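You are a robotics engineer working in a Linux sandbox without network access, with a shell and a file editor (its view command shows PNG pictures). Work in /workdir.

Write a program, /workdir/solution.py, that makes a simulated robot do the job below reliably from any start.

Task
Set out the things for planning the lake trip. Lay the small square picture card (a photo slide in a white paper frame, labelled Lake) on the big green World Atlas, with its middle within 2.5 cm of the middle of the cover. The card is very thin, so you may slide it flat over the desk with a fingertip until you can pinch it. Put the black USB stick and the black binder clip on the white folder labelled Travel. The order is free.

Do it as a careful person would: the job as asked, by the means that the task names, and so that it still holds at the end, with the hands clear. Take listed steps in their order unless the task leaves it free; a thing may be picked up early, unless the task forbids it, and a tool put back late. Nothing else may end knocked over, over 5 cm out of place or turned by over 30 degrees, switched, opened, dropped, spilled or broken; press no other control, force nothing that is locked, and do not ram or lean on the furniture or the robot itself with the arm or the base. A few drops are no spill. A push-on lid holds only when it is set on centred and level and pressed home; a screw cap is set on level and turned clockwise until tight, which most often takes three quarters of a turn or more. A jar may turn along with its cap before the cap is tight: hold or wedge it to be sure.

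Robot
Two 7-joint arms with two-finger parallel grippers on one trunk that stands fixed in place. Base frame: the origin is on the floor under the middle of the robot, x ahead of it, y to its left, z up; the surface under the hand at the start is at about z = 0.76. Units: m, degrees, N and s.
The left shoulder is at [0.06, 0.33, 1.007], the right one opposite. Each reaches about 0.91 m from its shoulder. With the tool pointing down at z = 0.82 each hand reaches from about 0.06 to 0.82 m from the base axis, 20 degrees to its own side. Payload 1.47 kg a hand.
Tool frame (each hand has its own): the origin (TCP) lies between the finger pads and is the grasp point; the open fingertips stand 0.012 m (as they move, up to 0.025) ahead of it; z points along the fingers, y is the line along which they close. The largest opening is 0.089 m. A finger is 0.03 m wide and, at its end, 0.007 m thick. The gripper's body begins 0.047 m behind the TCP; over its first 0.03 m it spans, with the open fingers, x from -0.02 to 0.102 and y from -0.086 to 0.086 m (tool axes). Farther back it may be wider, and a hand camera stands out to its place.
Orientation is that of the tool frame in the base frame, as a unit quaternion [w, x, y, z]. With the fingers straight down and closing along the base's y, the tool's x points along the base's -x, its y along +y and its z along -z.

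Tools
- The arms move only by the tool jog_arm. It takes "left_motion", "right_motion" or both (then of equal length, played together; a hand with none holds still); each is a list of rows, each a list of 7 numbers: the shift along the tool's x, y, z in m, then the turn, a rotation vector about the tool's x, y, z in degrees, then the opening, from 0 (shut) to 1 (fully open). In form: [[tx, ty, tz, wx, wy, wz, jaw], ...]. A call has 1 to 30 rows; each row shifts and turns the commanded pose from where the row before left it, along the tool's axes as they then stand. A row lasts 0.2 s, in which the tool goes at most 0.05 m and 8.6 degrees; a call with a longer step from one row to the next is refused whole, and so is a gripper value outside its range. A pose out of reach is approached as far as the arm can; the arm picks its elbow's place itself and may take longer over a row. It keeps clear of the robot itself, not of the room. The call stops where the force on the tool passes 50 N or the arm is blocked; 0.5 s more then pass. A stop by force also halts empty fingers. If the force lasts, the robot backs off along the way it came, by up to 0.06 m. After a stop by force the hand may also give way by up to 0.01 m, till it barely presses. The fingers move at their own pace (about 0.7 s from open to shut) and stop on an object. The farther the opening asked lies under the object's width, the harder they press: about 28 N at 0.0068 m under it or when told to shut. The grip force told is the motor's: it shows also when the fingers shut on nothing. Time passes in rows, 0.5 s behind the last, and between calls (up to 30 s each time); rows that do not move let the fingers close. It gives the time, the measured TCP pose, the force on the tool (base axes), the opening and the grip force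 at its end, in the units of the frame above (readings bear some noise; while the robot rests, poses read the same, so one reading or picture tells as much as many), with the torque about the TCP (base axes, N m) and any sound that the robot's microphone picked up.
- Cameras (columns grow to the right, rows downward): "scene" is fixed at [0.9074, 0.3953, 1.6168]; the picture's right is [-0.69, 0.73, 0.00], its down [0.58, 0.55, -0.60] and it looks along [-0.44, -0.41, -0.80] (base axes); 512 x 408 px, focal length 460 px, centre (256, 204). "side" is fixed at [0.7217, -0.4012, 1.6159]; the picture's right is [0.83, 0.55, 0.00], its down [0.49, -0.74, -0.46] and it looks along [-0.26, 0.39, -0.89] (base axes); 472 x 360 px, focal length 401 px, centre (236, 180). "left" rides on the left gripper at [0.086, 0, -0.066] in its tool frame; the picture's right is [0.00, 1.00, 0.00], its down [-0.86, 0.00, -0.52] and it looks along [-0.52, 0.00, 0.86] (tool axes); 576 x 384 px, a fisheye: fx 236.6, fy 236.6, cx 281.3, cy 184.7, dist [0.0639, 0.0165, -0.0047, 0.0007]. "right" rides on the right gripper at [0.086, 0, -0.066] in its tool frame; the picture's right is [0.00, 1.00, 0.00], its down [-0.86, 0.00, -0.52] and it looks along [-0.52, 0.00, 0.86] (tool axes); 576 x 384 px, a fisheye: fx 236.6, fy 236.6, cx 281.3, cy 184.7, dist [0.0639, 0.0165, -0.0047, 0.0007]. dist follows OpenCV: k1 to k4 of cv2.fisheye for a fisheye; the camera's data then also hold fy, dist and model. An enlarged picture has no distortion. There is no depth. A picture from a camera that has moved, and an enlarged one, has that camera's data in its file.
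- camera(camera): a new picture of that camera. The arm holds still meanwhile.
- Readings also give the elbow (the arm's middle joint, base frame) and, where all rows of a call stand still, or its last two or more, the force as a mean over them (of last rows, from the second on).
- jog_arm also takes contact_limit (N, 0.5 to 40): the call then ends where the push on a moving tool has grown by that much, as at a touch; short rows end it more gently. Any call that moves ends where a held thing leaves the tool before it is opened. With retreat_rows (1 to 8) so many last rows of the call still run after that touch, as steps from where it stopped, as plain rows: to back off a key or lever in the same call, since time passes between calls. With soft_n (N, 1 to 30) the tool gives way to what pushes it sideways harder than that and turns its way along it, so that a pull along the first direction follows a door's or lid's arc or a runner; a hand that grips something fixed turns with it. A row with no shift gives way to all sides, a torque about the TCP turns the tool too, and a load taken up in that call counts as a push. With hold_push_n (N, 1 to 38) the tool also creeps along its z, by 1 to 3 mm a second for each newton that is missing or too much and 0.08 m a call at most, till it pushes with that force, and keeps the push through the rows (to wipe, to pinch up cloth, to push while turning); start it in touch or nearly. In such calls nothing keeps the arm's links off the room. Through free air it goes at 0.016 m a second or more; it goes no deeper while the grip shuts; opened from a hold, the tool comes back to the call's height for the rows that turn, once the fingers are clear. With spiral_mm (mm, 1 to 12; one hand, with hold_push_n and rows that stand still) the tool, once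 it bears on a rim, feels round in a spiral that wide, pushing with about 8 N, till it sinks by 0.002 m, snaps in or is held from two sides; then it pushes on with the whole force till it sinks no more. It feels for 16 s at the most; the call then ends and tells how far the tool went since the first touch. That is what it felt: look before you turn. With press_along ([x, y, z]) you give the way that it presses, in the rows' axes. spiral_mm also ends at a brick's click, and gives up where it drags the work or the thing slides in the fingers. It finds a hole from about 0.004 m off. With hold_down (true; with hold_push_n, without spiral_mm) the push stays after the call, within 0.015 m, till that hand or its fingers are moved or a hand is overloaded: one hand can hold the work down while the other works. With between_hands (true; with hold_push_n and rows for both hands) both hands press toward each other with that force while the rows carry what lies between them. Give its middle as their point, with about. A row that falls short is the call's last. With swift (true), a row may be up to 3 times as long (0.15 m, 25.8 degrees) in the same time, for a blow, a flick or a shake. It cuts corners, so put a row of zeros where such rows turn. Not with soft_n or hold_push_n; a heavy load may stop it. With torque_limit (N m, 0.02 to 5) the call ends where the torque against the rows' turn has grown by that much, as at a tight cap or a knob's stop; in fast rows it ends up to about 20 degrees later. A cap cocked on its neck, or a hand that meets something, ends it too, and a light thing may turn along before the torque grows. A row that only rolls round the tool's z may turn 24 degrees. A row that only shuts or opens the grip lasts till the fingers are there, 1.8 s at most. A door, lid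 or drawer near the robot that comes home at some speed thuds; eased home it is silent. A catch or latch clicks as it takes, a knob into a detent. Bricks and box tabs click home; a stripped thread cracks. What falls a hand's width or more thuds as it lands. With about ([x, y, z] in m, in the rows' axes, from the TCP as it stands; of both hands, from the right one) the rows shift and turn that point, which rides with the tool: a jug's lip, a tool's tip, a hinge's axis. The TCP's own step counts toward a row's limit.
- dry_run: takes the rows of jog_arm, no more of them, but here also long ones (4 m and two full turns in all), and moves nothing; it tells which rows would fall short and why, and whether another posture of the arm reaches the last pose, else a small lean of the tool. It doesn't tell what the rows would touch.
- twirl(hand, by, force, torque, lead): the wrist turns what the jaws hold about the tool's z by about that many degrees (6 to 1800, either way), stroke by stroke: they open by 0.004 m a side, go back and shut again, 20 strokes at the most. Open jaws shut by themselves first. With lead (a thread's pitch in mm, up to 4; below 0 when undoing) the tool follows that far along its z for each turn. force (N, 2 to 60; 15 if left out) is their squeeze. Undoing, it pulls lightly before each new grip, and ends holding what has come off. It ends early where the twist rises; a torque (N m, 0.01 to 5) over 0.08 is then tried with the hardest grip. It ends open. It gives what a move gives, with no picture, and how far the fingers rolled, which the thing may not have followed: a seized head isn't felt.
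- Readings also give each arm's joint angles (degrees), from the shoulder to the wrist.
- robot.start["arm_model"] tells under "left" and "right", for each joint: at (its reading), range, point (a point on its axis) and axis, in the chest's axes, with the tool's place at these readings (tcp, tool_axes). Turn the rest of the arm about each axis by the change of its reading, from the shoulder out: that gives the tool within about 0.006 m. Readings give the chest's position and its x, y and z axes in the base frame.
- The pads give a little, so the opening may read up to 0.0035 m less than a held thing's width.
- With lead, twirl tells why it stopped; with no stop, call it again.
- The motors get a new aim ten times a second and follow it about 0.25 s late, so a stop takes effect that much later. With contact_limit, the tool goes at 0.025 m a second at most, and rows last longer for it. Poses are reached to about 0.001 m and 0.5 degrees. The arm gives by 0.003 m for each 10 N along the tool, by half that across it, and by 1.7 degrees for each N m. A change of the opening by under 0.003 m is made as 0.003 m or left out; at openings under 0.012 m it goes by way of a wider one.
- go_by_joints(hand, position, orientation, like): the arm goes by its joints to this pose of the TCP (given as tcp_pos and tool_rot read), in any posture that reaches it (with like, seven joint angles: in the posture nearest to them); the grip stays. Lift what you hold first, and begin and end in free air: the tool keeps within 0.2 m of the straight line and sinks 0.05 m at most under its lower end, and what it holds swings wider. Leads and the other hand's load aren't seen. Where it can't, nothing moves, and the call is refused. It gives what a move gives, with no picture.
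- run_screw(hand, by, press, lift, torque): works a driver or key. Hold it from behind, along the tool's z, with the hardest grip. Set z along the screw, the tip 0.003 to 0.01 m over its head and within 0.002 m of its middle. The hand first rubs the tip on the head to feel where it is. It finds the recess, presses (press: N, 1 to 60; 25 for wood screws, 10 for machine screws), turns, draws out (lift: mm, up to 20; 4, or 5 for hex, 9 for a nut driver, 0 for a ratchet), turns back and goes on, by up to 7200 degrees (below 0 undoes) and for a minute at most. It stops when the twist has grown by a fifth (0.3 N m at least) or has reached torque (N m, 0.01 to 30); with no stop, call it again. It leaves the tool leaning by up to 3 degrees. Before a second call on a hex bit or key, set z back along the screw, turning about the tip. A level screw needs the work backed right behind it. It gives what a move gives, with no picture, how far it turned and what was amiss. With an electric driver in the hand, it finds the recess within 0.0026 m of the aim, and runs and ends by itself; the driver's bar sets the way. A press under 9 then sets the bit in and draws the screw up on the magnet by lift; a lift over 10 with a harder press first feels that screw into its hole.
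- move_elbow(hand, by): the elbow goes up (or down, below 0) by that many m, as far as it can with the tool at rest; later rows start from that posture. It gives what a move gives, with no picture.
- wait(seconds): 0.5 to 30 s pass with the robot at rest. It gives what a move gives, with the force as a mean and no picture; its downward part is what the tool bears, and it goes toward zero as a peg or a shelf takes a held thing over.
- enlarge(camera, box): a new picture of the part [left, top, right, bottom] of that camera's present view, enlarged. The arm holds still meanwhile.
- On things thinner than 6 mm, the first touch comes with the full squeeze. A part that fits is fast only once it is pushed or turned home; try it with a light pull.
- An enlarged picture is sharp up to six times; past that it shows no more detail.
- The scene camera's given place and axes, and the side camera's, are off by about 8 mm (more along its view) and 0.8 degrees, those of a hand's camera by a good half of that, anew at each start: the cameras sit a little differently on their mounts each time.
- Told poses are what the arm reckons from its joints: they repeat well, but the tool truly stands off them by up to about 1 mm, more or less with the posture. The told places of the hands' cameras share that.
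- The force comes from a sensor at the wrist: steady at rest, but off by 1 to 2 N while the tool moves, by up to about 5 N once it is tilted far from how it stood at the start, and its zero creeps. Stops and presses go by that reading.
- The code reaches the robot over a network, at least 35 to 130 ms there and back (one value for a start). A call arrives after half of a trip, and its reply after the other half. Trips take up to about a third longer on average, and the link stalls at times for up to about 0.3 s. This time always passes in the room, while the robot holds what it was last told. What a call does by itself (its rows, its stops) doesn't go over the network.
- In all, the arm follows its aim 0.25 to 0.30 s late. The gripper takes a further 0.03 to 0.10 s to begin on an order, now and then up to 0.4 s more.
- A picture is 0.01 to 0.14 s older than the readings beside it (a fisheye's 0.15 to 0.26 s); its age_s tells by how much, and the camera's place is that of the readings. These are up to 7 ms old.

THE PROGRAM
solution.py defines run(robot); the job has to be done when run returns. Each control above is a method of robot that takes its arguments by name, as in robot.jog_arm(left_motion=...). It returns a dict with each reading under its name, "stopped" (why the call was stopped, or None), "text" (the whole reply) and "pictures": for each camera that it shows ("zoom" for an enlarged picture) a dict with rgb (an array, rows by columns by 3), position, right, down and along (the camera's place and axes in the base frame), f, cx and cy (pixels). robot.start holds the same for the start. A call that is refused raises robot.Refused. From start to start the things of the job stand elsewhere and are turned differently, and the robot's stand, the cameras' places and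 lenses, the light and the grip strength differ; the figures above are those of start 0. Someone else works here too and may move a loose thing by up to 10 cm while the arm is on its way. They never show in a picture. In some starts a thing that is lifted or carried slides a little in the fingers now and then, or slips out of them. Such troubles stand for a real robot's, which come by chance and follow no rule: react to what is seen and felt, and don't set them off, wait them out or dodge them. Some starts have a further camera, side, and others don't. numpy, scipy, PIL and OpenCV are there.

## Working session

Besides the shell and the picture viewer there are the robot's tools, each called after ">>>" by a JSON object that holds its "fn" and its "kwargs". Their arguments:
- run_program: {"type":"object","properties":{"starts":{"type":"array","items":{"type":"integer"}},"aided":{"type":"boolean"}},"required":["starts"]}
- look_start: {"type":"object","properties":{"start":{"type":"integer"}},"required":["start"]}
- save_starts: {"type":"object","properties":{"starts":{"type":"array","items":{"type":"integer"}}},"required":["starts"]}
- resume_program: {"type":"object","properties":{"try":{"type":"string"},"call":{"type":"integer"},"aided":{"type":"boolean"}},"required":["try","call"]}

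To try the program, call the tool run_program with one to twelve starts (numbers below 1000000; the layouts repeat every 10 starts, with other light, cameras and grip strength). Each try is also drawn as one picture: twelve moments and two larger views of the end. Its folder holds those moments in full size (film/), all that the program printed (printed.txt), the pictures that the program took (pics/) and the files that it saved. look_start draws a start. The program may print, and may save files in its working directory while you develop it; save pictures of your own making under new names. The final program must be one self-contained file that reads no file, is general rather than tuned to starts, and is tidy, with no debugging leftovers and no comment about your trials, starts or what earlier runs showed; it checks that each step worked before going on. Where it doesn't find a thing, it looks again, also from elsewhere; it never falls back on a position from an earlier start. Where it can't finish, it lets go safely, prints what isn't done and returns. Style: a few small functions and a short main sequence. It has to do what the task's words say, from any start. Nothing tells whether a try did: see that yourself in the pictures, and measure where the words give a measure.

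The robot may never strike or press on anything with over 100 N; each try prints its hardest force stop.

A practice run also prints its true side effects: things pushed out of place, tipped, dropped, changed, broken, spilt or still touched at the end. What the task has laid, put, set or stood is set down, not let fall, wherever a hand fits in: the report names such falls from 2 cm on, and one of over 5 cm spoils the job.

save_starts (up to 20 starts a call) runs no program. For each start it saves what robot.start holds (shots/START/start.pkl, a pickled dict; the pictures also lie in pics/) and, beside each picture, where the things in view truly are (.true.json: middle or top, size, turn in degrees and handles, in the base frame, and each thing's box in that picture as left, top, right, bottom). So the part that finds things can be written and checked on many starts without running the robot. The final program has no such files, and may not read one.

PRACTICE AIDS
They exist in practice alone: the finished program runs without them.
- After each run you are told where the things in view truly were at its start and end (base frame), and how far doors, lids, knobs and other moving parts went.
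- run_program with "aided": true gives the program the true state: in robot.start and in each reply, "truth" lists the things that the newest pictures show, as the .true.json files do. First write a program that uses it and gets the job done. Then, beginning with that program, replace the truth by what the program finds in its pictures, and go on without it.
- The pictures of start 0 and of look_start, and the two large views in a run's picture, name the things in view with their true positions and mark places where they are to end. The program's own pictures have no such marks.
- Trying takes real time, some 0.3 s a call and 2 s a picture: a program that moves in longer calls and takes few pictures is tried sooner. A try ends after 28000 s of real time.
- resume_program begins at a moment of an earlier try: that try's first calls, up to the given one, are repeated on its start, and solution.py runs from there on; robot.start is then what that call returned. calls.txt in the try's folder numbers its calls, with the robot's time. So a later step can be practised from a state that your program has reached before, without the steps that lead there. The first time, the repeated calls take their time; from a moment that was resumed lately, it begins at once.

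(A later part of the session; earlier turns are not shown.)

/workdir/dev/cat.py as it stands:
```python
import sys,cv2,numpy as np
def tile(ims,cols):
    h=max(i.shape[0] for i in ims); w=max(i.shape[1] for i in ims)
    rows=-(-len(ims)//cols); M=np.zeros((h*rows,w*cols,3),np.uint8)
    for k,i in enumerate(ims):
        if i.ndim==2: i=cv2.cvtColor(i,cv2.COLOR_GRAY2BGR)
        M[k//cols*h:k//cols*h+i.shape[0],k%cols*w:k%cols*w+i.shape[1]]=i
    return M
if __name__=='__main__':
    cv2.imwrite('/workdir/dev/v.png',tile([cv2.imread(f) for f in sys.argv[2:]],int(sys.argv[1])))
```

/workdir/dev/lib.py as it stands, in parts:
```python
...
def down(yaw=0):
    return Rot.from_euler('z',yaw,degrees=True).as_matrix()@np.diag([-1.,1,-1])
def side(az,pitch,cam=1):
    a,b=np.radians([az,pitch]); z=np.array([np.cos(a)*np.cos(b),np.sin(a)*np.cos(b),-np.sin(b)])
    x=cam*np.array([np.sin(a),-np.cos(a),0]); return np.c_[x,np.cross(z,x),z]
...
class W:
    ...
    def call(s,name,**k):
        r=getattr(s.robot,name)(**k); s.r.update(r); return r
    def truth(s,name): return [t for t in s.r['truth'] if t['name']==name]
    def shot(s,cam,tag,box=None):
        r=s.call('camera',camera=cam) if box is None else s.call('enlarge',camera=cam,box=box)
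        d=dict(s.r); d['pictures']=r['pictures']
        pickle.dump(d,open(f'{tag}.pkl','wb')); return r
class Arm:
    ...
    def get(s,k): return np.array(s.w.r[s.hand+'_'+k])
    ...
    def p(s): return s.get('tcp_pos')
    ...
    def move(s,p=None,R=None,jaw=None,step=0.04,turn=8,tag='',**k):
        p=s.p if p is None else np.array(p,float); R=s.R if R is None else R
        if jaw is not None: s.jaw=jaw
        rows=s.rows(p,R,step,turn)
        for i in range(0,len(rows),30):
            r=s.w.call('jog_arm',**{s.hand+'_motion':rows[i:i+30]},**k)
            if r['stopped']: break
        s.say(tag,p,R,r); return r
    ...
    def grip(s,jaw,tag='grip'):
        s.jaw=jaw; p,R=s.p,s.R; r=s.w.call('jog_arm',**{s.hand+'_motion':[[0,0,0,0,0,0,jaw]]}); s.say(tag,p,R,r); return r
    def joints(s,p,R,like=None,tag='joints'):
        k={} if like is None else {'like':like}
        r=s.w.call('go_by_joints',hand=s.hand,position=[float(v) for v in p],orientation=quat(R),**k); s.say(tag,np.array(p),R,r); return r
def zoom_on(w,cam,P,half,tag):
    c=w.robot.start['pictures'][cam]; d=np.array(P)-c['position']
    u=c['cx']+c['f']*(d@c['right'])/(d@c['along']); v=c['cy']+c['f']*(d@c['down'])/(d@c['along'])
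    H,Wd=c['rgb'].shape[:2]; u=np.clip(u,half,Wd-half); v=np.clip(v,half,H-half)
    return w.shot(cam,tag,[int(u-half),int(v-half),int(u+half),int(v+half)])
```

```bash
cd /workdir; cat > dev/e4.py <<'E'
def run(robot):
    w=W(robot); L=Arm(w,'left'); Rr=Arm(w,'right')
    def card(cam='left',tag='t'):
        w.shot(cam,tag); t=w.truth('photo slide'); print(tag,t); return np.array(t[0]['centre']) if t else None
    bp=np.array(w.truth('book')[0]['centre']); edge=bp[0]-0.105; y=bp[1]+0.27
    Rr.move([bp[0]+.02,bp[1]-.12,1.03],down(0),tag='park')
    cp=card()
    for k in range(4):
        L.move([cp[0]+.008,cp[1],0.81],down(0),jaw=0,tag='near'); c2=card()
        if np.linalg.norm(c2-cp)>0.004: cp=c2; continue
        L.move([cp[0]+.008,cp[1],0.765],down(0),contact_limit=3,step=0.004,tag='touch')
        w.call('jog_arm',left_motion=[[0]*7]*4,hold_push_n=5)
        L.move([edge+0.015,y,L.p[2]],down(0),hold_push_n=5,step=0.008,tag='drag')
        L.move(L.p+[0.0,0,0.015],down(0),tag='up')
        L.move(L.p+[0.04,0,0.06],down(0),tag='up'); cp=card()
        if abs(cp[0]-edge-0.007)<0.003: break
    L.move(L.p+[0,0,0.07],down(0),jaw=0.3,tag='up')
    S=side(-60,0); P=np.array([edge-0.0285,cp[1]+0.008,0.7606])
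    L.joints([P[0]+.01,P[1]+0.03,0.92],S,like=[25,45,-7,158,127,108,75])
    L.move(P+[-0.005,0.06,0.08],S,tag='down')
    L.move(P+[-0.005,0.06,0],S,tag='down',contact_limit=6)
    L.move(P,S,tag='in',contact_limit=4)
    card('right','p1'); zoom_on(w,'scene',L.p,60,'z1')
    L.grip(0); card('right','p2'); zoom_on(w,'scene',L.p,60,'z2')
    L.move(P+[0,0,0.02],S,tag='lift')
    L.move(P+[0.05,0,0.06],side(-75,35),tag='pitch'); card('right','p3')
    S2=side(-90,55)
    L.move([bp[0],bp[1]+0.17,0.88],S2,tag='carry')
    L.move([bp[0]-0.015,bp[1]+0.005,0.87],S2,tag='carry'); card('right','p4')
    L.move([bp[0]-0.015,bp[1]+0.005,0.82],S2,tag='lower',contact_limit=2,step=0.003); card('right','p5'); zoom_on(w,'scene',L.p,60,'z3')
    L.grip(0.5); card('right','p6'); zoom_on(w,'scene',L.p,60,'z4')
    L.grip(0.9); card('right','p7'); zoom_on(w,'scene',L.p,60,'z5')
    L.move(L.p+[0,0.05,0.04],S2,tag='back');card('right','p8'); zoom_on(w,'scene',L.p,60,'z6')
E
cat dev/lib.py dev/e4.py > solution.py
```

```text
(no output)
```

>>> {"fn": "run_program", "kwargs": {"starts": [4,7], "aided": true}}

```text
start 4: the program crashed; ended at 23 s after 24 calls; force stops 1, the hardest at 50 N; side effects: none; picture: runs/005_start4/film.png
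truly, at the start (base frame, m): photo slide middle [0.342, 0.011, 0.761], turned 32.0 degrees; book middle [0.42, -0.22, 0.777], turned -90.0 degrees; usb stick middle [0.62, -0.373, 0.764], turned -175.0 degrees; file folder middle [0.65, 0.202, 0.798], turned 58.0 degrees; binder clip middle [0.623, -0.282, 0.768], turned -156.0 degrees; lid middle [0.675, -0.07, 0.844], turned -90.0 degrees; stapled report middle [0.6, 0.22, 0.773], turned -70.0 degrees; file folder middle [0.61, 0.226, 0.781], turned 14.0 degrees; file folder middle [0.57, 0.25, 0.764], turned -30.0 degrees; lid middle [0.64, -0.13, 0.799], turned -90.0 degrees; stapled report middle [0.64, 0.22, 0.79], turned -30.0 degrees; monitor middle [0.8, -0.315, 0.975], turned -88.0 degrees; vitamin bottle middle [0.675, -0.07, 0.804], turned -90.0 degrees; letter middle [0.51, -0.545, 0.787], its own corners [[0.373, -0.468, 0.79], [0.401, -0.655, 0.77], [0.647, -0.622, 0.789], [0.618, -0.435, 0.766]], 100% lying open; stapled manual middle [0.525, -0.51, 0.763], turned -82.0 degrees; balm jar middle [0.64, -0.13, 0.781], turned -90.0 degrees
truly, at the end (base frame, m): photo slide middle [0.326, 0.049, 0.761], turned 30.0 degrees; book middle [0.42, -0.22, 0.777], turned -90.0 degrees; usb stick middle [0.62, -0.373, 0.764], turned -175.0 degrees; file folder middle [0.65, 0.202, 0.798], turned 58.0 degrees; binder clip middle [0.623, -0.282, 0.768], turned -156.0 degrees; stapled report middle [0.6, 0.22, 0.773], turned -70.0 degrees; file folder middle [0.57, 0.25, 0.764], turned -30.0 degrees; letter middle [0.51, -0.545, 0.787], its own corners [[0.373, -0.468, 0.79], [0.401, -0.655, 0.77], [0.647, -0.622, 0.789], [0.618, -0.435, 0.766]], 100% lying open; file folder middle [0.61, 0.226, 0.781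], turned 14.0 degrees; stapled manual middle [0.525, -0.51, 0.763], turned -82.0 degrees; lid middle [0.675, -0.07, 0.844], turned -90.0 degrees; monitor middle [0.8, -0.315, 0.975], turned -88.0 degrees; stapled report middle [0.64, 0.22, 0.79], turned -30.0 degrees; lid middle [0.64, -0.13, 0.799], turned -90.0 degrees; vitamin bottle middle [0.675, -0.07, 0.804], turned -90.0 degrees; balm jar middle [0.64, -0.13, 0.781], turned -90.0 degrees
truly, parts that move: keyboard tray slides from 0 (shut) to 280 (open) mm: 0 at the start, 0 to 0 on the way, 0 at the end
6, 0.761]}]
near t=15.7 left p=[0.3419 0.0466 0.81  ] err=[-0.1 -0.4  0. ] rot=0.4 F=[0.2 0.2 0.2] w=0.0 g=22.7 q=[  35.    3.   10.  143.   -0.   34. -135.] stop=None
t [{'name': 'photo slide', 'centre': [0.334, 0.047, 0.761], 'size': [0.05, 0.05, 0.001], 'yaw': 30.0, 'tilt': 0, 'foot_top_z': [0.76, 0.761]}]
touch t=18.1 left p=[0.3418 0.047  0.7859] err=[-0.2  0.  20.9] rot=0.4 F=[0.  0.5 0.9] w=0.0 g=21.9 q=[  35.    7.   10.  144.   -2.   30. -134.] stop=stopped in row 9 (left hand): the force on the tool changed by as much as was asked; the commanded pose now lies on the row's line, as far along as the tool got
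drag t=20.5 left p=[0.3316 0.0495 0.786 ] err=[ 1.6 -0.5  0.2] rot=0.4 F=[ 0.6 -0.9  1.6] w=0.0 g=22.6 q=[  35.    5.   10.  146.   -2.   29. -132.] stop=None
up t=21.2 left p=[0.3307 0.0501 0.7858] err=[ -0.9   0.6 -15.2] rot=0.3 F=[-0.8  0.6  2.9] w=0.0 g=21.6 q=[  35.    5.   10.  146.   -2.   29. -132.] stop=stopped in row 1 (left hand): the force on the tool passed its limit at 50 N (the readings are from after the stop); the commanded pose is now the measured one
up t=22.2 left p=[0.3706 0.0503 0.8461] err=[-0.1  0.2  0.3] rot=0.3 F=[0.  0.1 0.5] w=0.0 g=22.7 q=[  33.    1.    9.  138.   -0.   41. -138.] stop=None
t [{'name': 'photo slide', 'centre': [0.326, 0.049, 0.761], 'size': [0.05, 0.05, 0.001], 'yaw': 30.0, 'tilt': 0, 'foot_top_z': [0.76, 0.761]}]
up t=23.3 left p=[0.3705 0.051  0.9156] err=[-0.1  0.7 -0.5] rot=0.4 F=[0.6 0.1 0. ] w=0.0269 g=0.1 q=[  32.   -6.    9.  133.    1.   53. -139.] stop=None
Traceback (most recent call last):
  File "solution.py", line 70, in run
    L.joints([P[0]+.01,P[1]+0.03,0.92],S,like=[25,45,-7,158,127,108,75])
    ~~~~~~~~^^^^^^^^^^^^^^^^^^^^^^^^^^^^^^^^^^^^^^^^^^^^^^^^^^^^^^^^^^^^
  File "solution.py", line 46, in joints
    r=s.w.call('go_by_joints',hand=s.hand,position=[float(v) for v in p],orientation=quat(R),**k); s.say(tag,np.array(p),R,r); return r
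  File "solution.py", line 14, in call
    r=getattr(s.robot,name)(**k); s.r.update(r); return r
Refused: it found no way there; nothing moved

start 7: the program ran to its end; ended at 71 s after 62 calls; force stops 1, the hardest at 50 N; side effects: none; picture: runs/005_start7/film.png
truly, at the start (base frame, m): photo slide middle [0.608, 0.008, 0.761], turned -6.0 degrees; book middle [0.47, -0.22, 0.777], turned -90.0 degrees; usb stick middle [0.709, -0.266, 0.764], turned 78.0 degrees; file folder middle [0.7, 0.202, 0.798], turned 58.0 degrees; binder clip middle [0.672, -0.193, 0.768], turned -124.0 degrees; stapled report middle [0.65, 0.22, 0.773], turned -70.0 degrees; file folder middle [0.66, 0.226, 0.781], turned 14.0 degrees; file folder middle [0.62, 0.25, 0.764], turned -30.0 degrees; stapled report middle [0.69, 0.22, 0.79], turned -30.0 degrees; lid middle [0.725, -0.07, 0.844], turned -90.0 degrees; lid middle [0.69, -0.13, 0.799], turned -90.0 degrees; balm jar middle [0.69, -0.13, 0.781], turned -90.0 degrees; monitor middle [0.85, -0.315, 0.975], turned -88.0 degrees; stapled manual middle [0.575, -0.51, 0.763], turned -82.0 degrees; vitamin bottle middle [0.725, -0.07, 0.804], turned -90.0 degrees; letter middle [0.56, -0.545, 0.787], its own corners [[0.423, -0.468, 0.79], [0.451, -0.655, 0.77], [0.697, -0.622, 0.789], [0.668, -0.435, 0.766]], 100% lying open
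truly, at the end (base frame, m): photo slide middle [0.49, -0.205, 0.796], turned -32.0 degrees; book middle [0.47, -0.22, 0.777], turned -90.0 degrees; usb stick middle [0.709, -0.266, 0.764], turned 78.0 degrees; file folder middle [0.7, 0.202, 0.798], turned 58.0 degrees; binder clip middle [0.672, -0.193, 0.768], turned -124.0 degrees; lid middle [0.69, -0.13, 0.799], turned -90.0 degrees; balm jar middle [0.69, -0.13, 0.781], turned -90.0 degrees; lid middle [0.725, -0.07, 0.844], turned -90.0 degrees; vitamin bottle middle [0.725, -0.07, 0.804], turned -90.0 degrees; letter middle [0.56, -0.545, 0.787], its own corners [[0.423, -0.468, 0.79], [0.451, -0.655, 0.77], [0.697, -0.622, 0.789], [0.668, -0.435, 0.766]], 100% lying open; stapled manual middle [0.575, -0.51, 0.763], turned -82.0 degrees; monitor middle [0.85, -0.315, 0.975], turned -88.0 degrees; glasses case middle [0.8, -0.13, 0.78], turned -80.0 degrees; keyboard middle [0.595, -0.625, 0.778], turned -52.0 degrees; lid middle [0.82, -0.01, 0.879], turned -90.0 degrees; ink bottle middle [0.82, -0.01, 0.821], turned -90.0 degrees
truly, parts that move: keyboard tray slides from 0 (shut) to 280 (open) mm: 0 at the start, 0 to 0 on the way, 0 at the end
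011 g=22.8 q=[ 23.  45.  -4. 159. 138. 110.  76.] stop=None
p2 [{'name': 'photo slide', 'centre': [0.375, 0.047, 0.761], 'size': [0.05, 0.05, 0.001], 'yaw': -5.0, 'tilt': 0, 'foot_top_z': [0.76, 0.762]}]
lift t=57.9 left p=[0.3371 0.0548 0.7806] err=[ 0.6 -0.2 -0. ] rot=0.2 F=[-2.4  2.3  2.2] w=0.0011 g=22.8 q=[ 23.  39.  -4. 162. 138. 107.  78.] stop=None
pitch t=59.6 left p=[0.3867 0.0549 0.8206] err=[ 0.2 -0.1  0. ] rot=0.1 F=[-2.3  1.6  1.2] w=0.0011 g=22.6 q=[ 31.   3.  -4. 153. 113.  42. 118.] stop=None
p3 [{'name': 'photo slide', 'centre': [0.42, 0.042, 0.806], 'size': [0.05, 0.05, 0.001], 'yaw': -15.0, 'tilt': 35, 'foot_top_z': [0.785, 0.826]}]
carry t=61.2 left p=[ 0.4691 -0.0506  0.88  ] err=[-0.9 -0.6  0. ] rot=0.2 F=[-1.6  0.9  0.5] w=0.0011 g=23.1 q=[ 38.  14.  -2. 122.  55.  35. 173.] stop=None
carry t=63.6 left p=[ 0.457  -0.1855  0.8709] err=[ 2.  29.5  0.9] rot=0.2 F=[-1.5  0.7  0.4] w=0.0011 g=22.4 q=[ 98.  49. -66. 102.  90.  61. 175.] stop=None
p4 [{'name': 'photo slide', 'centre': [0.485, -0.201, 0.85], 'size': [0.05, 0.05, 0.001], 'yaw': -22.0, 'tilt': 55, 'foot_top_z': [0.821, 0.879]}]
lower t=66.7 left p=[ 0.4568 -0.1999  0.8447] err=[ 1.8 15.1 24.7] rot=0.3 F=[-1.5  0.7  1.3] w=0.0011 g=22.5 q=[ 95.  52. -62. 100.  92.  59. 174.] stop=stopped in row 12 (left hand): the force on the tool changed by as much as was asked; the commanded pose now lies on the row's line, as far along as the tool got
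p5 [{'name': 'photo slide', 'centre': [0.485, -0.215, 0.824], 'size': [0.05, 0.05, 0.001], 'yaw': -22.0, 'tilt': 55, 'foot_top_z': [0.795, 0.853]}]
grip t=68.8 left p=[ 0.4558 -0.2007  0.8448] err=[-1.  -0.8  0.1] rot=0.1 F=[-1.5  0.8  0.5] w=0.0441 g=0.1 q=[ 96.  52. -62. 100.  92.  59. 175.] stop=None
p6 [{'name': 'photo slide', 'centre': [0.49, -0.206, 0.807], 'size': [0.05, 0.05, 0.001], 'yaw': -31.0, 'tilt': 26, 'foot_top_z': [0.795, 0.818]}]
grip t=70.2 left p=[ 0.4557 -0.2008  0.8448] err=[-0.1 -0.1  0. ] rot=0.0 F=[-1.6  0.7  0.4] w=0.0802 g=0.1 q=[ 96.  52. -62. 100.  92.  59. 175.] stop=None
p7 [{'name': 'photo slide', 'centre': [0.49, -0.205, 0.796], 'size': [0.05, 0.05, 0.001], 'yaw': -32.0, 'tilt': 0, 'foot_top_z': [0.795, 0.796]}]
back t=71.3 left p=[ 0.4556 -0.1509  0.8854] err=[-0.1 -0.1  0.6] rot=0.2 F=[-1.8  0.6  0.3] w=0.0802 g=0.1 q=[100.  44. -69. 108.  87.  61. 173.] stop=None
p8 [{'name': 'photo slide', 'centre': [0.49, -0.205, 0.796], 'size': [0.05, 0.05, 0.001], 'yaw': -32.0, 'tilt': 0, 'foot_top_z': [0.795, 0.796]}]
```

```bash
cd /workdir; for s in 4 7; do echo == $s; grep -v "^t \[" runs/005_start$s/printed.txt | sed 's/stop=stopped in row/S/; s/(left hand): the force on the tool//' | cut -c1-190 | head -32; done; grep "^t \[" runs/005_start7/printed.txt | cut -c20-110
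```

```text
== 4
park t=1.2 right p=[ 0.4399 -0.3399  1.0298] err=[-0.1  0.1 -0.2] rot=0.3 F=[0.1 0.1 0. ] w=0.0889 g=0.0 q=[  74.  -43.  -56.  123.  -34.   85. -150.] stop=None
near t=3.3 left p=[0.3494 0.011  0.8099] err=[-0.6  0.  -0.1] rot=0.3 F=[ 0.1 -0.6  0.4] w=0.0 g=22.6 q=[  40.    8.    8.  136.   -2.   36. -131.] stop=None
near t=4.3 left p=[0.3827 0.0196 0.8099] err=[ 0.7  0.6 -0.1] rot=0.5 F=[-0.2  0.3  0.1] w=0.0 g=22.6 q=[  37.   10.    7.  133.   -2.   36. -134.] stop=None
near t=5.4 left p=[0.4458 0.0345 0.8099] err=[-0.2 -0.5 -0.1] rot=0.3 F=[ 0.2 -0.1  0.6] w=0.0 g=22.9 q=[  32.   17.    5.  124.   -2.   40. -141.] stop=None
touch t=7.7 left p=[0.4457 0.0344 0.786 ] err=[-0.3 -0.6 21. ] rot=0.3 F=[-0.5  0.9  3.6] w=0.0 g=22.1 q=[  32.   20.    5.  125.   -3.   36. -141.] S 8  changed by as much as was asked; the
drag t=12.8 left p=[0.3311 0.0493 0.7856] err=[ 1.1 -0.7 -0.3] rot=0.3 F=[2.  0.2 5.3] w=0.0 g=22.3 q=[  36.    5.   10.  146.   -2.   29. -132.] stop=None
up t=13.6 left p=[0.3298 0.0505 0.7979] err=[-1.3  1.2 -2.7] rot=0.6 F=[0.1 0.1 0.3] w=0.0 g=23.1 q=[  36.    3.   10.  145.   -1.   32. -133.] stop=None
up t=14.6 left p=[0.3701 0.0499 0.8584] err=[ 0.3 -0.6  0.5] rot=0.3 F=[ 0.1 -0.2  0.5] w=0.0 g=22.4 q=[  34.   -1.    8.  137.   -0.   43. -138.] stop=None
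near t=15.7 left p=[0.3419 0.0466 0.81  ] err=[-0.1 -0.4  0. ] rot=0.4 F=[0.2 0.2 0.2] w=0.0 g=22.7 q=[  35.    3.   10.  143.   -0.   34. -135.] stop=None
touch t=18.1 left p=[0.3418 0.047  0.7859] err=[-0.2  0.  20.9] rot=0.4 F=[0.  0.5 0.9] w=0.0 g=21.9 q=[  35.    7.   10.  144.   -2.   30. -134.] S 9  changed by as much as was asked; the c
drag t=20.5 left p=[0.3316 0.0495 0.786 ] err=[ 1.6 -0.5  0.2] rot=0.4 F=[ 0.6 -0.9  1.6] w=0.0 g=22.6 q=[  35.    5.   10.  146.   -2.   29. -132.] stop=None
up t=21.2 left p=[0.3307 0.0501 0.7858] err=[ -0.9   0.6 -15.2] rot=0.3 F=[-0.8  0.6  2.9] w=0.0 g=21.6 q=[  35.    5.   10.  146.   -2.   29. -132.] S 1  passed its limit at 50 N (the readi
up t=22.2 left p=[0.3706 0.0503 0.8461] err=[-0.1  0.2  0.3] rot=0.3 F=[0.  0.1 0.5] w=0.0 g=22.7 q=[  33.    1.    9.  138.   -0.   41. -138.] stop=None
up t=23.3 left p=[0.3705 0.051  0.9156] err=[-0.1  0.7 -0.5] rot=0.4 F=[0.6 0.1 0. ] w=0.0269 g=0.1 q=[  32.   -6.    9.  133.    1.   53. -139.] stop=None
Traceback (most recent call last):
  File "solution.py", line 70, in run
    L.joints([P[0]+.01,P[1]+0.03,0.92],S,like=[25,45,-7,158,127,108,75])
    ~~~~~~~~^^^^^^^^^^^^^^^^^^^^^^^^^^^^^^^^^^^^^^^^^^^^^^^^^^^^^^^^^^^^
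  File "solution.py", line 46, in joints
    r=s.w.call('go_by_joints',hand=s.hand,position=[float(v) for v in p],orientation=quat(R),**k); s.say(tag,np.array(p),R,r); return r
  File "solution.py", line 14, in call
    r=getattr(s.robot,name)(**k); s.r.update(r); return r
Refused: it found no way there; nothing moved
== 7
park t=1.2 right p=[ 0.4901 -0.3395  1.0298] err=[ 0.1  0.5 -0.2] rot=0.1 F=[-0.4  0.5  0. ] w=0.0889 g=0.0 q=[  91.  -46.  -67.  114.  -41.   89. -147.] stop=None
near t=4.2 left p=[0.6169 0.0076 0.8106] err=[ 0.9 -0.4  0.6] rot=0.3 F=[-0.4  0.3  0. ] w=0.0 g=21.6 q=[  28.   44.    3.   80.   -2.   57. -148.] stop=None
touch t=6.6 left p=[0.6156 0.0083 0.7855] err=[-0.4  0.3 20.5] rot=0.3 F=[-0.3  0.1  0.5] w=0.0 g=22.0 q=[  29.   45.    2.   82.   -1.   53. -149.] S 9  changed by as much as was asked; the
drag t=14.6 left p=[0.3802 0.0503 0.7855] err=[0.2 0.3 0.2] rot=0.3 F=[1.7 0.  4.7] w=0.0 g=20.5 q=[  34.   11.    7.  138.   -3.   31. -137.] stop=None
up t=15.5 left p=[0.3784 0.051  0.7992] err=[-1.8  0.7 -1.3] rot=0.5 F=[0.3 0.3 0.2] w=0.0 g=21.4 q=[  34.    8.    8.  138.   -2.   34. -138.] stop=None
up t=17.3 left p=[0.4188 0.05   0.8573] err=[ 0.4 -1.  -1.9] rot=0.3 F=[0.  0.3 0.2] w=0.0 g=21.8 q=[  31.    6.    7.  129.   -1.   45. -141.] stop=None
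near t=18.3 left p=[0.4019 0.0433 0.8098] err=[-0.1  0.3 -0.2] rot=0.2 F=[0.1 0.  0.3] w=0.0 g=22.0 q=[  32.   10.    8.  133.   -2.   36. -138.] stop=None
touch t=20.7 left p=[0.4024 0.0429 0.7859] err=[ 0.4 -0.1 20.9] rot=0.1 F=[-1.3  1.3  5. ] w=0.0 g=22.0 q=[  32.   14.    8.  134.   -3.   33. -137.] S 9  changed by as much as was asked; th
drag t=23.3 left p=[0.3814 0.0487 0.7854] err=[ 1.4 -1.3 -0.3] rot=0.5 F=[1.9 0.2 5.1] w=0.0 g=20.5 q=[  33.   11.    8.  138.   -3.   31. -136.] stop=None
up t=24.1 left p=[0.3792 0.0497 0.798 ] err=[-2.2  1.  -2.4] rot=0.5 F=[ 0.2 -0.2  0.4] w=0.0 g=22.1 q=[  32.    9.    9.  138.   -2.   34. -138.] stop=None
up t=25.1 left p=[0.4201 0.0501 0.8575] err=[ 0.9  0.4 -0.5] rot=0.5 F=[ 0.  -0.1  0.6] w=0.0 g=22.0 q=[  30.    6.    8.  129.   -1.   45. -141.] stop=None
near t=26.1 left p=[0.3832 0.0488 0.81  ] err=[0.2 0.8 0. ] rot=0.4 F=[-0.3  0.1  0.2] w=0.0 g=21.7 q=[  31.    8.   10.  137.   -3.   36. -137.] stop=None
touch t=28.5 left p=[0.3833 0.0478 0.7858] err=[ 0.3 -0.2 20.8] rot=0.3 F=[0.  0.  0.7] w=0.0 g=21.3 q=[  31.   11.   10.  137.   -4.   32. -136.] S 9  changed by as much as was asked; the c
drag t=31.0 left p=[0.3805 0.0492 0.7857] err=[ 0.5 -0.8  0.1] rot=0.3 F=[-0.6  0.4  1.1] w=0.0 g=21.8 q=[  31.   11.   10.  138.   -3.   31. -136.] S 1  passed its limit at 50 N (the readin
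up t=31.8 left p=[0.381  0.0487 0.8012] err=[ 0.5 -0.5  0.5] rot=0.4 F=[-0.2  0.1  0. ] w=0.0 g=21.7 q=[  31.    9.   10.  138.   -2.   34. -137.] stop=None
up t=32.9 left p=[0.4215 0.0487 0.861 ] err=[ 0.5  0.  -0.2] rot=0.4 F=[-0.2  0.   0. ] w=0.0 g=22.1 q=[  28.    6.   10.  128.   -2.   45. -141.] stop=None
near t=34.8 left p=[0.3832 0.0481 0.8107] err=[0.2 0.1 0.7] rot=0.4 F=[0.  0.1 0.3] w=0.0 g=22.5 q=[  30.    8.   11.  136.   -3.   36. -136.] stop=None
touch t=37.1 left p=[0.3828 0.0485 0.7858] err=[-0.2  0.5 20.8] rot=0.3 F=[-0.4  0.3  1.3] w=0.0 g=21.8 q=[  30.   11.   11.  138.   -4.   31. -136.] S 9  changed by as much as was asked; th
drag t=39.3 left p=[0.3806 0.0492 0.7856] err=[ 0.6 -0.8  0. ] rot=0.4 F=[ 1.3 -0.8  4.6] w=0.0 g=21.3 q=[  30.   11.   11.  138.   -4.   31. -136.] stop=None
up t=40.0 left p=[0.3788 0.0508 0.7981] err=[-1.8  1.6 -2.5] rot=0.5 F=[0.  0.1 0.1] w=0.0 g=22.1 q=[  30.    9.   11.  138.   -3.   34. -137.] stop=None
up t=41.0 left p=[0.4189 0.0511 0.8588] err=[0.1 0.3 0.7] rot=0.3 F=[-0.1 -0.2  0.1] w=0.0 g=21.6 q=[  27.    6.   11.  129.   -2.   45. -140.] stop=None
up t=42.1 left p=[0.4189 0.0507 0.9281] err=[ 0.  -0.4 -0.7] rot=0.4 F=[-0.3 -0.1  0. ] w=0.027 g=0.1 q=[  27.   -0.   11.  124.    0.   56. -142.] stop=None
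joints t=47.5 left p=[0.3471 0.0849 0.9203] err=[ 0.6 -0.1  0.3] rot=0.2 F=[-2.2  2.5  2.2] w=0.027 g=0.1 q=[ 29. -12. -16. 176. 132.  78.  99.] stop=None
down t=48.9 left p=[0.3316 0.1159 0.8404] err=[ 0.1  0.9 -0.2] rot=0.2 F=[-2.2  2.3  2.4] w=0.027 g=0.1 q=[ 23.  20. -21. 172. 122. 102.  84.] stop=None
down t=52.7 left p=[0.3311 0.1147 0.7608] err=[-0.4 -0.3  0.2] rot=0.2 F=[-2.1  2.4  2.4] w=0.027 g=0.1 q=[ 21.  47. -16. 161. 123. 115.  75.] stop=None
in t=55.7 left p=[0.3361 0.055  0.7608] err=[-0.4  0.   0.2] rot=0.2 F=[-2.1  2.5  2.5] w=0.027 g=0.0 q=[ 23.  45.  -4. 159. 138. 110.  76.] stop=None
p1 [{'name': 'photo slide', 'centre': [0.375, 0.047, 0.761], 'size': [0.05, 0.05, 0.001], 'yaw': -5.0, 'tilt': 0, 'foot_top_z': [0.76, 0.761]}]
grip t=57.0 left p=[0.3366 0.0553 0.7608] err=[0.5 0.3 0. ] rot=0.0 F=[-2.1  2.4  2.4] w=0.0011 g=22.8 q=[ 23.  45.  -4. 159. 138. 110.  76.] stop=None
p2 [{'name': 'photo slide', 'centre': [0.375, 0.047, 0.761], 'size': [0.05, 0.05, 0.001], 'yaw': -5.0, 'tilt': 0, 'foot_top_z': [0.76, 0.762]}]
lift t=57.9 left p=[0.3371 0.0548 0.7806] err=[ 0.6 -0.2 -0. ] rot=0.2 F=[-2.4  2.3  2.2] w=0.0011 g=22.8 q=[ 23.  39.  -4. 162. 138. 107.  78.] stop=None
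pitch t=59.6 left p=[0.3867 0.0549 0.8206] err=[ 0.2 -0.1  0. ] rot=0.1 F=[-2.3  1.6  1.2] w=0.0011 g=22.6 q=[ 31.   3.  -4. 153. 113.  42. 118.] stop=None
p3 [{'name': 'photo slide', 'centre': [0.42, 0.042, 0.806], 'size': [0.05, 0.05, 0.001], 'yaw': -15.0, 'tilt': 35, 'foot_top_z': [0.785, 0.826]}]
slide', 'centre': [0.608, 0.008, 0.761], 'size': [0.05, 0.05, 0.001], 'yaw': -6.0, 'tilt': 
slide', 'centre': [0.608, 0.008, 0.761], 'size': [0.05, 0.05, 0.001], 'yaw': -6.0, 'tilt': 
slide', 'centre': [0.394, 0.043, 0.761], 'size': [0.05, 0.05, 0.001], 'yaw': -5.0, 'tilt': 
slide', 'centre': [0.394, 0.043, 0.761], 'size': [0.05, 0.05, 0.001], 'yaw': -5.0, 'tilt': 
slide', 'centre': [0.375, 0.048, 0.761], 'size': [0.05, 0.05, 0.001], 'yaw': -5.0, 'tilt': 
slide', 'centre': [0.375, 0.048, 0.761], 'size': [0.05, 0.05, 0.001], 'yaw': -5.0, 'tilt': 
slide', 'centre': [0.375, 0.048, 0.761], 'size': [0.05, 0.05, 0.001], 'yaw': -4.0, 'tilt': 
slide', 'centre': [0.375, 0.048, 0.761], 'size': [0.05, 0.05, 0.001], 'yaw': -4.0, 'tilt': 
slide', 'centre': [0.375, 0.047, 0.761], 'size': [0.05, 0.05, 0.001], 'yaw': -5.0, 'tilt': 
```

```bash
cd /workdir/runs/005_start7/pics; python3 ../../../dev/cat.py 3 *zoom.png
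```

```text
(no output)
```

View /workdir/dev/v.png

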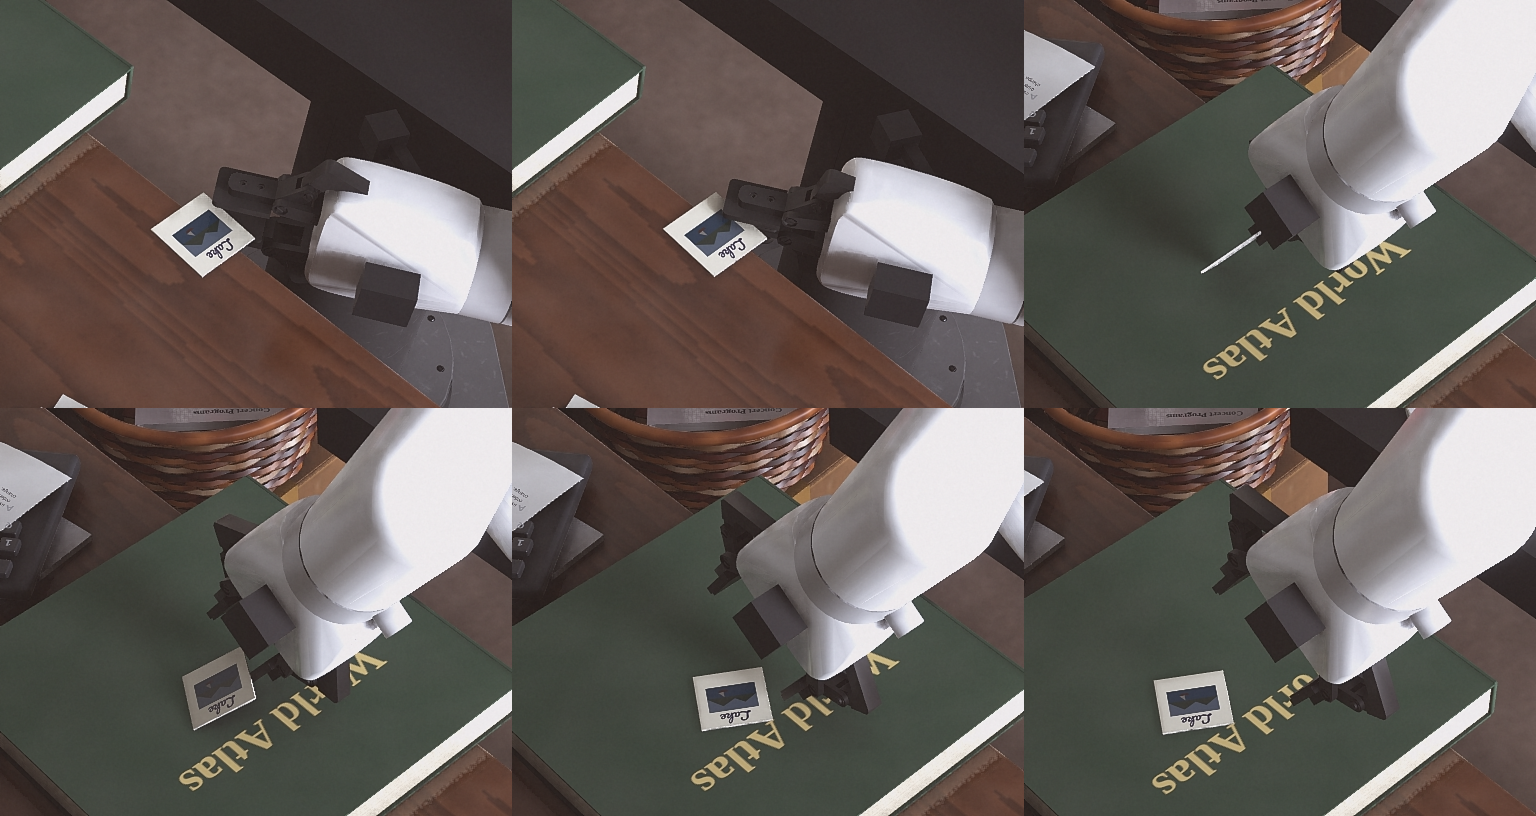

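```bash
cd /workdir; cat > dev/e5.py <<'E'
def run(robot):
    w=W(robot); L=Arm(w,'left'); Rr=Arm(w,'right')
    L.say=lambda *a:None
    def card():
        r=w.call('camera',camera='left'); t=w.truth('photo slide'); return np.array(t[0]['centre']),t[0]['yaw']
    bp=np.array(w.truth('book')[0]['centre']); edge=bp[0]-0.105; y=bp[1]+0.27
    cp,ya=card()
    L.move([cp[0]+.008,cp[1],0.81],down(0),jaw=0); w.call('wait',seconds=2)
    for F,step,yaw in[(5,.008,0),(3,.008,0),(2,.008,0),(3,.016,0),(3,.008,90),(5,.008,90),(3,.004,90)]:
      for tx in(edge+0.09,edge+.02,edge+.007,edge+.008):
        cp,ya=card(); off=0.009
        L.move([cp[0]+off,cp[1],0.795],down(yaw),jaw=0)
        r0=L.move([cp[0]+off,cp[1],0.765],down(yaw),contact_limit=2,step=0.002); z0=L.p[2]; p0=L.p
        r1=w.call('jog_arm',left_motion=[[0]*7]*3,hold_push_n=F); f1=L.get('ft_force')
        r2=L.move([tx+off,y,L.p[2]],down(yaw),hold_push_n=F,step=step); f2=L.get('ft_force'); p1=L.p
        r3=L.move(L.p+[0.0,0,0.015],down(yaw))
        c2,y2=card()
        print(F,step,yaw,'z',z0,p1[2],'finger',(p1-p0)[:2]*1000,'card',(c2-cp)[:2]*1000,y2-ya,'rel',round(c2[0]-edge,4),f1,f2,[r['stopped'] and r['stopped'][:70] for r in(r1,r2,r3)])
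E
cat dev/lib.py dev/e5.py > solution.py
```

```text
(no output)
```

>>> {"fn": "run_program", "kwargs": {"starts": [3], "aided": true}}

```text
start 3: the program ran to its end; ended at 197 s after 199 calls; force stops 1, the hardest at 50 N; side effects: none; picture: runs/006_start3/film.png
truly, at the start (base frame, m): photo slide middle [0.48, 0.011, 0.761], turned -13.0 degrees; book middle [0.47, -0.22, 0.777], turned -90.0 degrees; usb stick middle [0.668, -0.306, 0.764], turned 67.0 degrees; file folder middle [0.7, 0.202, 0.798], turned 58.0 degrees; binder clip middle [0.672, -0.205, 0.768], turned -32.0 degrees; lid middle [0.725, -0.07, 0.844], turned -90.0 degrees; stapled report middle [0.65, 0.22, 0.773], turned -70.0 degrees; file folder middle [0.66, 0.226, 0.781], turned 14.0 degrees; file folder middle [0.62, 0.25, 0.764], turned -30.0 degrees; letter middle [0.56, -0.545, 0.787], its own corners [[0.423, -0.468, 0.79], [0.451, -0.655, 0.77], [0.697, -0.622, 0.789], [0.668, -0.435, 0.766]], 100% lying open; stapled report middle [0.69, 0.22, 0.79], turned -30.0 degrees; stapled manual middle [0.575, -0.51, 0.763], turned -82.0 degrees; vitamin bottle middle [0.725, -0.07, 0.804], turned -90.0 degrees; lid middle [0.69, -0.13, 0.799], turned -90.0 degrees; balm jar middle [0.69, -0.13, 0.781], turned -90.0 degrees; lid middle [0.82, -0.01, 0.879], turned -90.0 degrees
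truly, at the end (base frame, m): photo slide middle [0.374, 0.049, 0.761], turned -11.0 degrees; book middle [0.47, -0.22, 0.777], turned -90.0 degrees; usb stick middle [0.668, -0.306, 0.764], turned 67.0 degrees; file folder middle [0.7, 0.202, 0.798], turned 58.0 degrees; binder clip middle [0.672, -0.205, 0.768], turned -32.0 degrees; file folder middle [0.62, 0.25, 0.764], turned -30.0 degrees; stapled report middle [0.65, 0.22, 0.773], turned -70.0 degrees; file folder middle [0.66, 0.226, 0.781], turned 14.0 degrees; letter middle [0.56, -0.545, 0.787], its own corners [[0.423, -0.468, 0.79], [0.451, -0.655, 0.77], [0.697, -0.622, 0.789], [0.668, -0.435, 0.766]], 100% lying open; stapled manual middle [0.575, -0.51, 0.763], turned -82.0 degrees; stapled report middle [0.69, 0.22, 0.79], turned -30.0 degrees; lid middle [0.69, -0.13, 0.799], turned -90.0 degrees; balm jar middle [0.69, -0.13, 0.781], turned -90.0 degrees; vitamin bottle middle [0.725, -0.07, 0.804], turned -90.0 degrees; lid middle [0.725, -0.07, 0.844], turned -90.0 degrees; monitor middle [0.85, -0.315, 0.975], turned -88.0 degrees
truly, parts that move: keyboard tray slides from 0 (shut) to 280 (open) mm: 0 at the start, 0 to 0 on the way, 0 at the end
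[None, None, None]
2 0.008 0 z 0.786 0.7857 finger [-20.9   2.4] card [-12.   1.] 0.0 rel 0.028 [0.  0.1 2.6] [0.4 0.9 0.7] [None, None, None]
2 0.008 0 z 0.7858 0.7859 finger [-20.8   0.5] card [-12.   0.] 0.0 rel 0.016 [-1.3  1.4  4.1] [1.1 0.9 2.1] [None, None, None]
2 0.008 0 z 0.7858 0.7858 finger [-8.9  0.9] card [-5.  0.] 0.0 rel 0.011 [-0.6  0.7  2.4] [-1.1  1.3  5.5] [None, None, None]
3 0.016 0 z 0.7858 0.7843 finger [78.2  0.8] card [39. -1.] -1.0 rel 0.05 [0.3 0.1 3.4] [-0.3  0.6  1.4] [None, None, None]
3 0.016 0 z 0.7859 0.7858 finger [-27.9   1. ] card [-16.   0.] 1.0 rel 0.034 [-1.4  0.8  4. ] [1.1 0.2 3. ] [None, None, None]
3 0.016 0 z 0.7858 0.7858 finger [-27.8   0.7] card [-18.  -1.] 0.0 rel 0.016 [-1.4  1.   4.5] [0.2 0.2 0. ] [None, 'stopped in row 2 (left hand): the force on the tool passed its limit a', None]
3 0.016 0 z 0.7858 0.7857 finger [-7.8  3.6] card [-3.  1.] 1.0 rel 0.013 [-1.   1.6  4.4] [1.1 1.  2.8] [None, None, None]
3 0.008 90 z 0.7859 0.7856 finger [75.6  1.4] card [54.  0.] -1.0 rel 0.067 [0.2 0.4 3.2] [-1.4 -0.1  2.8] [None, None, None]
3 0.008 90 z 0.7858 0.7856 finger [-46.8   0.8] card [-35.   0.] -1.0 rel 0.032 [-1.3  1.2  3.7] [0.8 0.2 3.8] [None, None, None]
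3 0.008 90 z 0.7859 0.7856 finger [-24.2   1.2] card [-20.   1.] 1.0 rel 0.012 [-0.9  1.3  3.9] [1.6 0.3 3.9] [None, None, None]
3 0.008 90 z 0.786 0.7859 finger [-2.9  0.8] card [-2.  0.] 0.0 rel 0.01 [-1.7  0.1  3.8] [1.1 0.1 2.6] [None, None, None]
5 0.008 90 z 0.7858 0.7856 finger [78.2  0.6] card [71.  0.] 1.0 rel 0.081 [-2.3  2.2  6.6] [-2.3 -0.2  4.9] [None, None, None]
5 0.008 90 z 0.7861 0.7855 finger [-59.9   2. ] card [-51.   1.] 1.0 rel 0.03 [-2.1  1.9  6.2] [1.5 1.5 4.1] [None, None, None]
5 0.008 90 z 0.7857 0.7856 finger [-22.8  -0.9] card [-20.  -1.] 0.0 rel 0.01 [-2.1  2.   6.7] [2.1 0.1 4. ] [None, None, None]
5 0.008 90 z 0.7858 0.7857 finger [-0.3 -0.1] card [ 0. -1.] 0.0 rel 0.01 [-2.   2.1  6.6] [0.7 0.1 3.3] [None, None, None]
3 0.004 90 z 0.7858 0.7858 finger [78.   2.3] card [73.  2.] 1.0 rel 0.083 [-0.7  1.3  3.9] [-1.4  0.3  2.4] [None, None, None]
3 0.004 90 z 0.7858 0.7859 finger [-65.5   0.4] card [-58.  -1.] -1.0 rel 0.025 [0.2 0.7 3.2] [-0.8  1.2  3. ] [None, None, None]
3 0.004 90 z 0.7858 0.7855 finger [-17.2   0.7] card [-15.   1.] 0.0 rel 0.01 [-1.1  1.3  3.7] [1.3 0.4 3.1] [None, None, None]
3 0.004 90 z 0.7858 0.7858 finger [-1.  -1.8] card [-1. -2.] 0.0 rel 0.009 [-1.1  1.7  4.1] [-0.2  1.1  2.4] [None, None, None]
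```

```bash
cd /workdir; cat $(ls -d runs/*| tail -1)/printed.txt | cut -c1-220
```

```text
5 0.008 0 z 0.7859 0.7856 finger [-25.   37.4] card [-21.  33.] 2.0 rel 0.094 [-0.4  0.9  4.8] [ 0.9 -1.5  5.9] [None, None, None]
5 0.008 0 z 0.7856 0.7855 finger [-71.8   5.4] card [-64.   4.] 1.0 rel 0.03 [-2.6  2.5  6.3] [2.1 0.4 5.4] [None, None, None]
5 0.008 0 z 0.7858 0.7856 finger [-21.1   2.3] card [-19.   2.] -1.0 rel 0.011 [-1.7  1.5  5.3] [2.3 0.1 5.6] [None, None, None]
5 0.008 0 z 0.7857 0.7857 finger [-2.   0.2] card [-3.  0.] 0.0 rel 0.008 [-1.6  1.8  5.3] [1.3 0.3 3.5] [None, None, None]
3 0.008 0 z 0.7856 0.7858 finger [81.8  0.6] card [58. -1.] -1.0 rel 0.066 [-0.2  0.6  2.7] [-0.6  0.3  2.2] [None, None, None]
3 0.008 0 z 0.7857 0.7857 finger [-47.2   2.2] card [-33.   0.] -1.0 rel 0.033 [-1.4  1.2  4.1] [0.9 1.4 3.7] [None, None, None]
3 0.008 0 z 0.7858 0.7856 finger [-26.2   2.1] card [-20.   2.] 0.0 rel 0.013 [-1.2  1.3  4.3] [1.1 0.3 2.4] [None, None, None]
3 0.008 0 z 0.786 0.7857 finger [-3.9 -1.1] card [-2. -1.] 1.0 rel 0.011 [-1.   1.   3.9] [0.9 0.3 3.4] [None, None, None]
2 0.008 0 z 0.786 0.7849 finger [78.8 -0.4] card [29. -1.] -1.0 rel 0.04 [0.1 0.4 2.3] [ 0.   0.4 -0.4] [None, None, None]
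2 0.008 0 z 0.786 0.7857 finger [-20.9   2.4] card [-12.   1.] 0.0 rel 0.028 [0.  0.1 2.6] [0.4 0.9 0.7] [None, None, None]
2 0.008 0 z 0.7858 0.7859 finger [-20.8   0.5] card [-12.   0.] 0.0 rel 0.016 [-1.3  1.4  4.1] [1.1 0.9 2.1] [None, None, None]
2 0.008 0 z 0.7858 0.7858 finger [-8.9  0.9] card [-5.  0.] 0.0 rel 0.011 [-0.6  0.7  2.4] [-1.1  1.3  5.5] [None, None, None]
3 0.016 0 z 0.7858 0.7843 finger [78.2  0.8] card [39. -1.] -1.0 rel 0.05 [0.3 0.1 3.4] [-0.3  0.6  1.4] [None, None, None]
3 0.016 0 z 0.7859 0.7858 finger [-27.9   1. ] card [-16.   0.] 1.0 rel 0.034 [-1.4  0.8  4. ] [1.1 0.2 3. ] [None, None, None]
3 0.016 0 z 0.7858 0.7858 finger [-27.8   0.7] card [-18.  -1.] 0.0 rel 0.016 [-1.4  1.   4.5] [0.2 0.2 0. ] [None, 'stopped in row 2 (left hand): the force on the tool passed its limit a', None]
3 0.016 0 z 0.7858 0.7857 finger [-7.8  3.6] card [-3.  1.] 1.0 rel 0.013 [-1.   1.6  4.4] [1.1 1.  2.8] [None, None, None]
3 0.008 90 z 0.7859 0.7856 finger [75.6  1.4] card [54.  0.] -1.0 rel 0.067 [0.2 0.4 3.2] [-1.4 -0.1  2.8] [None, None, None]
3 0.008 90 z 0.7858 0.7856 finger [-46.8   0.8] card [-35.   0.] -1.0 rel 0.032 [-1.3  1.2  3.7] [0.8 0.2 3.8] [None, None, None]
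3 0.008 90 z 0.7859 0.7856 finger [-24.2   1.2] card [-20.   1.] 1.0 rel 0.012 [-0.9  1.3  3.9] [1.6 0.3 3.9] [None, None, None]
3 0.008 90 z 0.786 0.7859 finger [-2.9  0.8] card [-2.  0.] 0.0 rel 0.01 [-1.7  0.1  3.8] [1.1 0.1 2.6] [None, None, None]
5 0.008 90 z 0.7858 0.7856 finger [78.2  0.6] card [71.  0.] 1.0 rel 0.081 [-2.3  2.2  6.6] [-2.3 -0.2  4.9] [None, None, None]
5 0.008 90 z 0.7861 0.7855 finger [-59.9   2. ] card [-51.   1.] 1.0 rel 0.03 [-2.1  1.9  6.2] [1.5 1.5 4.1] [None, None, None]
5 0.008 90 z 0.7857 0.7856 finger [-22.8  -0.9] card [-20.  -1.] 0.0 rel 0.01 [-2.1  2.   6.7] [2.1 0.1 4. ] [None, None, None]
5 0.008 90 z 0.7858 0.7857 finger [-0.3 -0.1] card [ 0. -1.] 0.0 rel 0.01 [-2.   2.1  6.6] [0.7 0.1 3.3] [None, None, None]
3 0.004 90 z 0.7858 0.7858 finger [78.   2.3] card [73.  2.] 1.0 rel 0.083 [-0.7  1.3  3.9] [-1.4  0.3  2.4] [None, None, None]
3 0.004 90 z 0.7858 0.7859 finger [-65.5   0.4] card [-58.  -1.] -1.0 rel 0.025 [0.2 0.7 3.2] [-0.8  1.2  3. ] [None, None, None]
3 0.004 90 z 0.7858 0.7855 finger [-17.2   0.7] card [-15.   1.] 0.0 rel 0.01 [-1.1  1.3  3.7] [1.3 0.4 3.1] [None, None, None]
3 0.004 90 z 0.7858 0.7858 finger [-1.  -1.8] card [-1. -2.] 0.0 rel 0.009 [-1.1  1.7  4.1] [-0.2  1.1  2.4] [None, None, None]
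```

```bash
cd /workdir; python3 - <<'E'
s=open('dev/e5.py').read()
s=s.replace("for F,step,yaw in[(5,.008,0),(3,.008,0),(2,.008,0),(3,.016,0),(3,.008,90),(5,.008,90),(3,.004,90)]:","for F,step,yaw in[(7,.004,90),(7,.004,0),(9,.005,90),(7,.003,90),(7,.004,60),(7,.004,90)]:")
s=s.replace("(edge+0.09,edge+.02,edge+.007,edge+.008)","(edge+0.05,edge+.005,edge+.009,edge+.005,edge+.006)")
s=s.replace("r3=L.move(L.p+[0.0,0,0.015],down(yaw))","r3=L.move(L.p+[0.0,0,0.012],down(yaw),step=0.003)")
s=s.replace("(p1-p0)[:2]*1000","((p1-p0)[:2]*1000).round(1)").replace("[r['stopped'] and r['stopped'][:70] for r in(r1,r2,r3)]","[int(bool(r['stopped'])) for r in(r1,r2,r3)]")
open('dev/e5.py','w').write(s)
E
cat dev/lib.py dev/e5.py > solution.py
```

```text
(no output)
```

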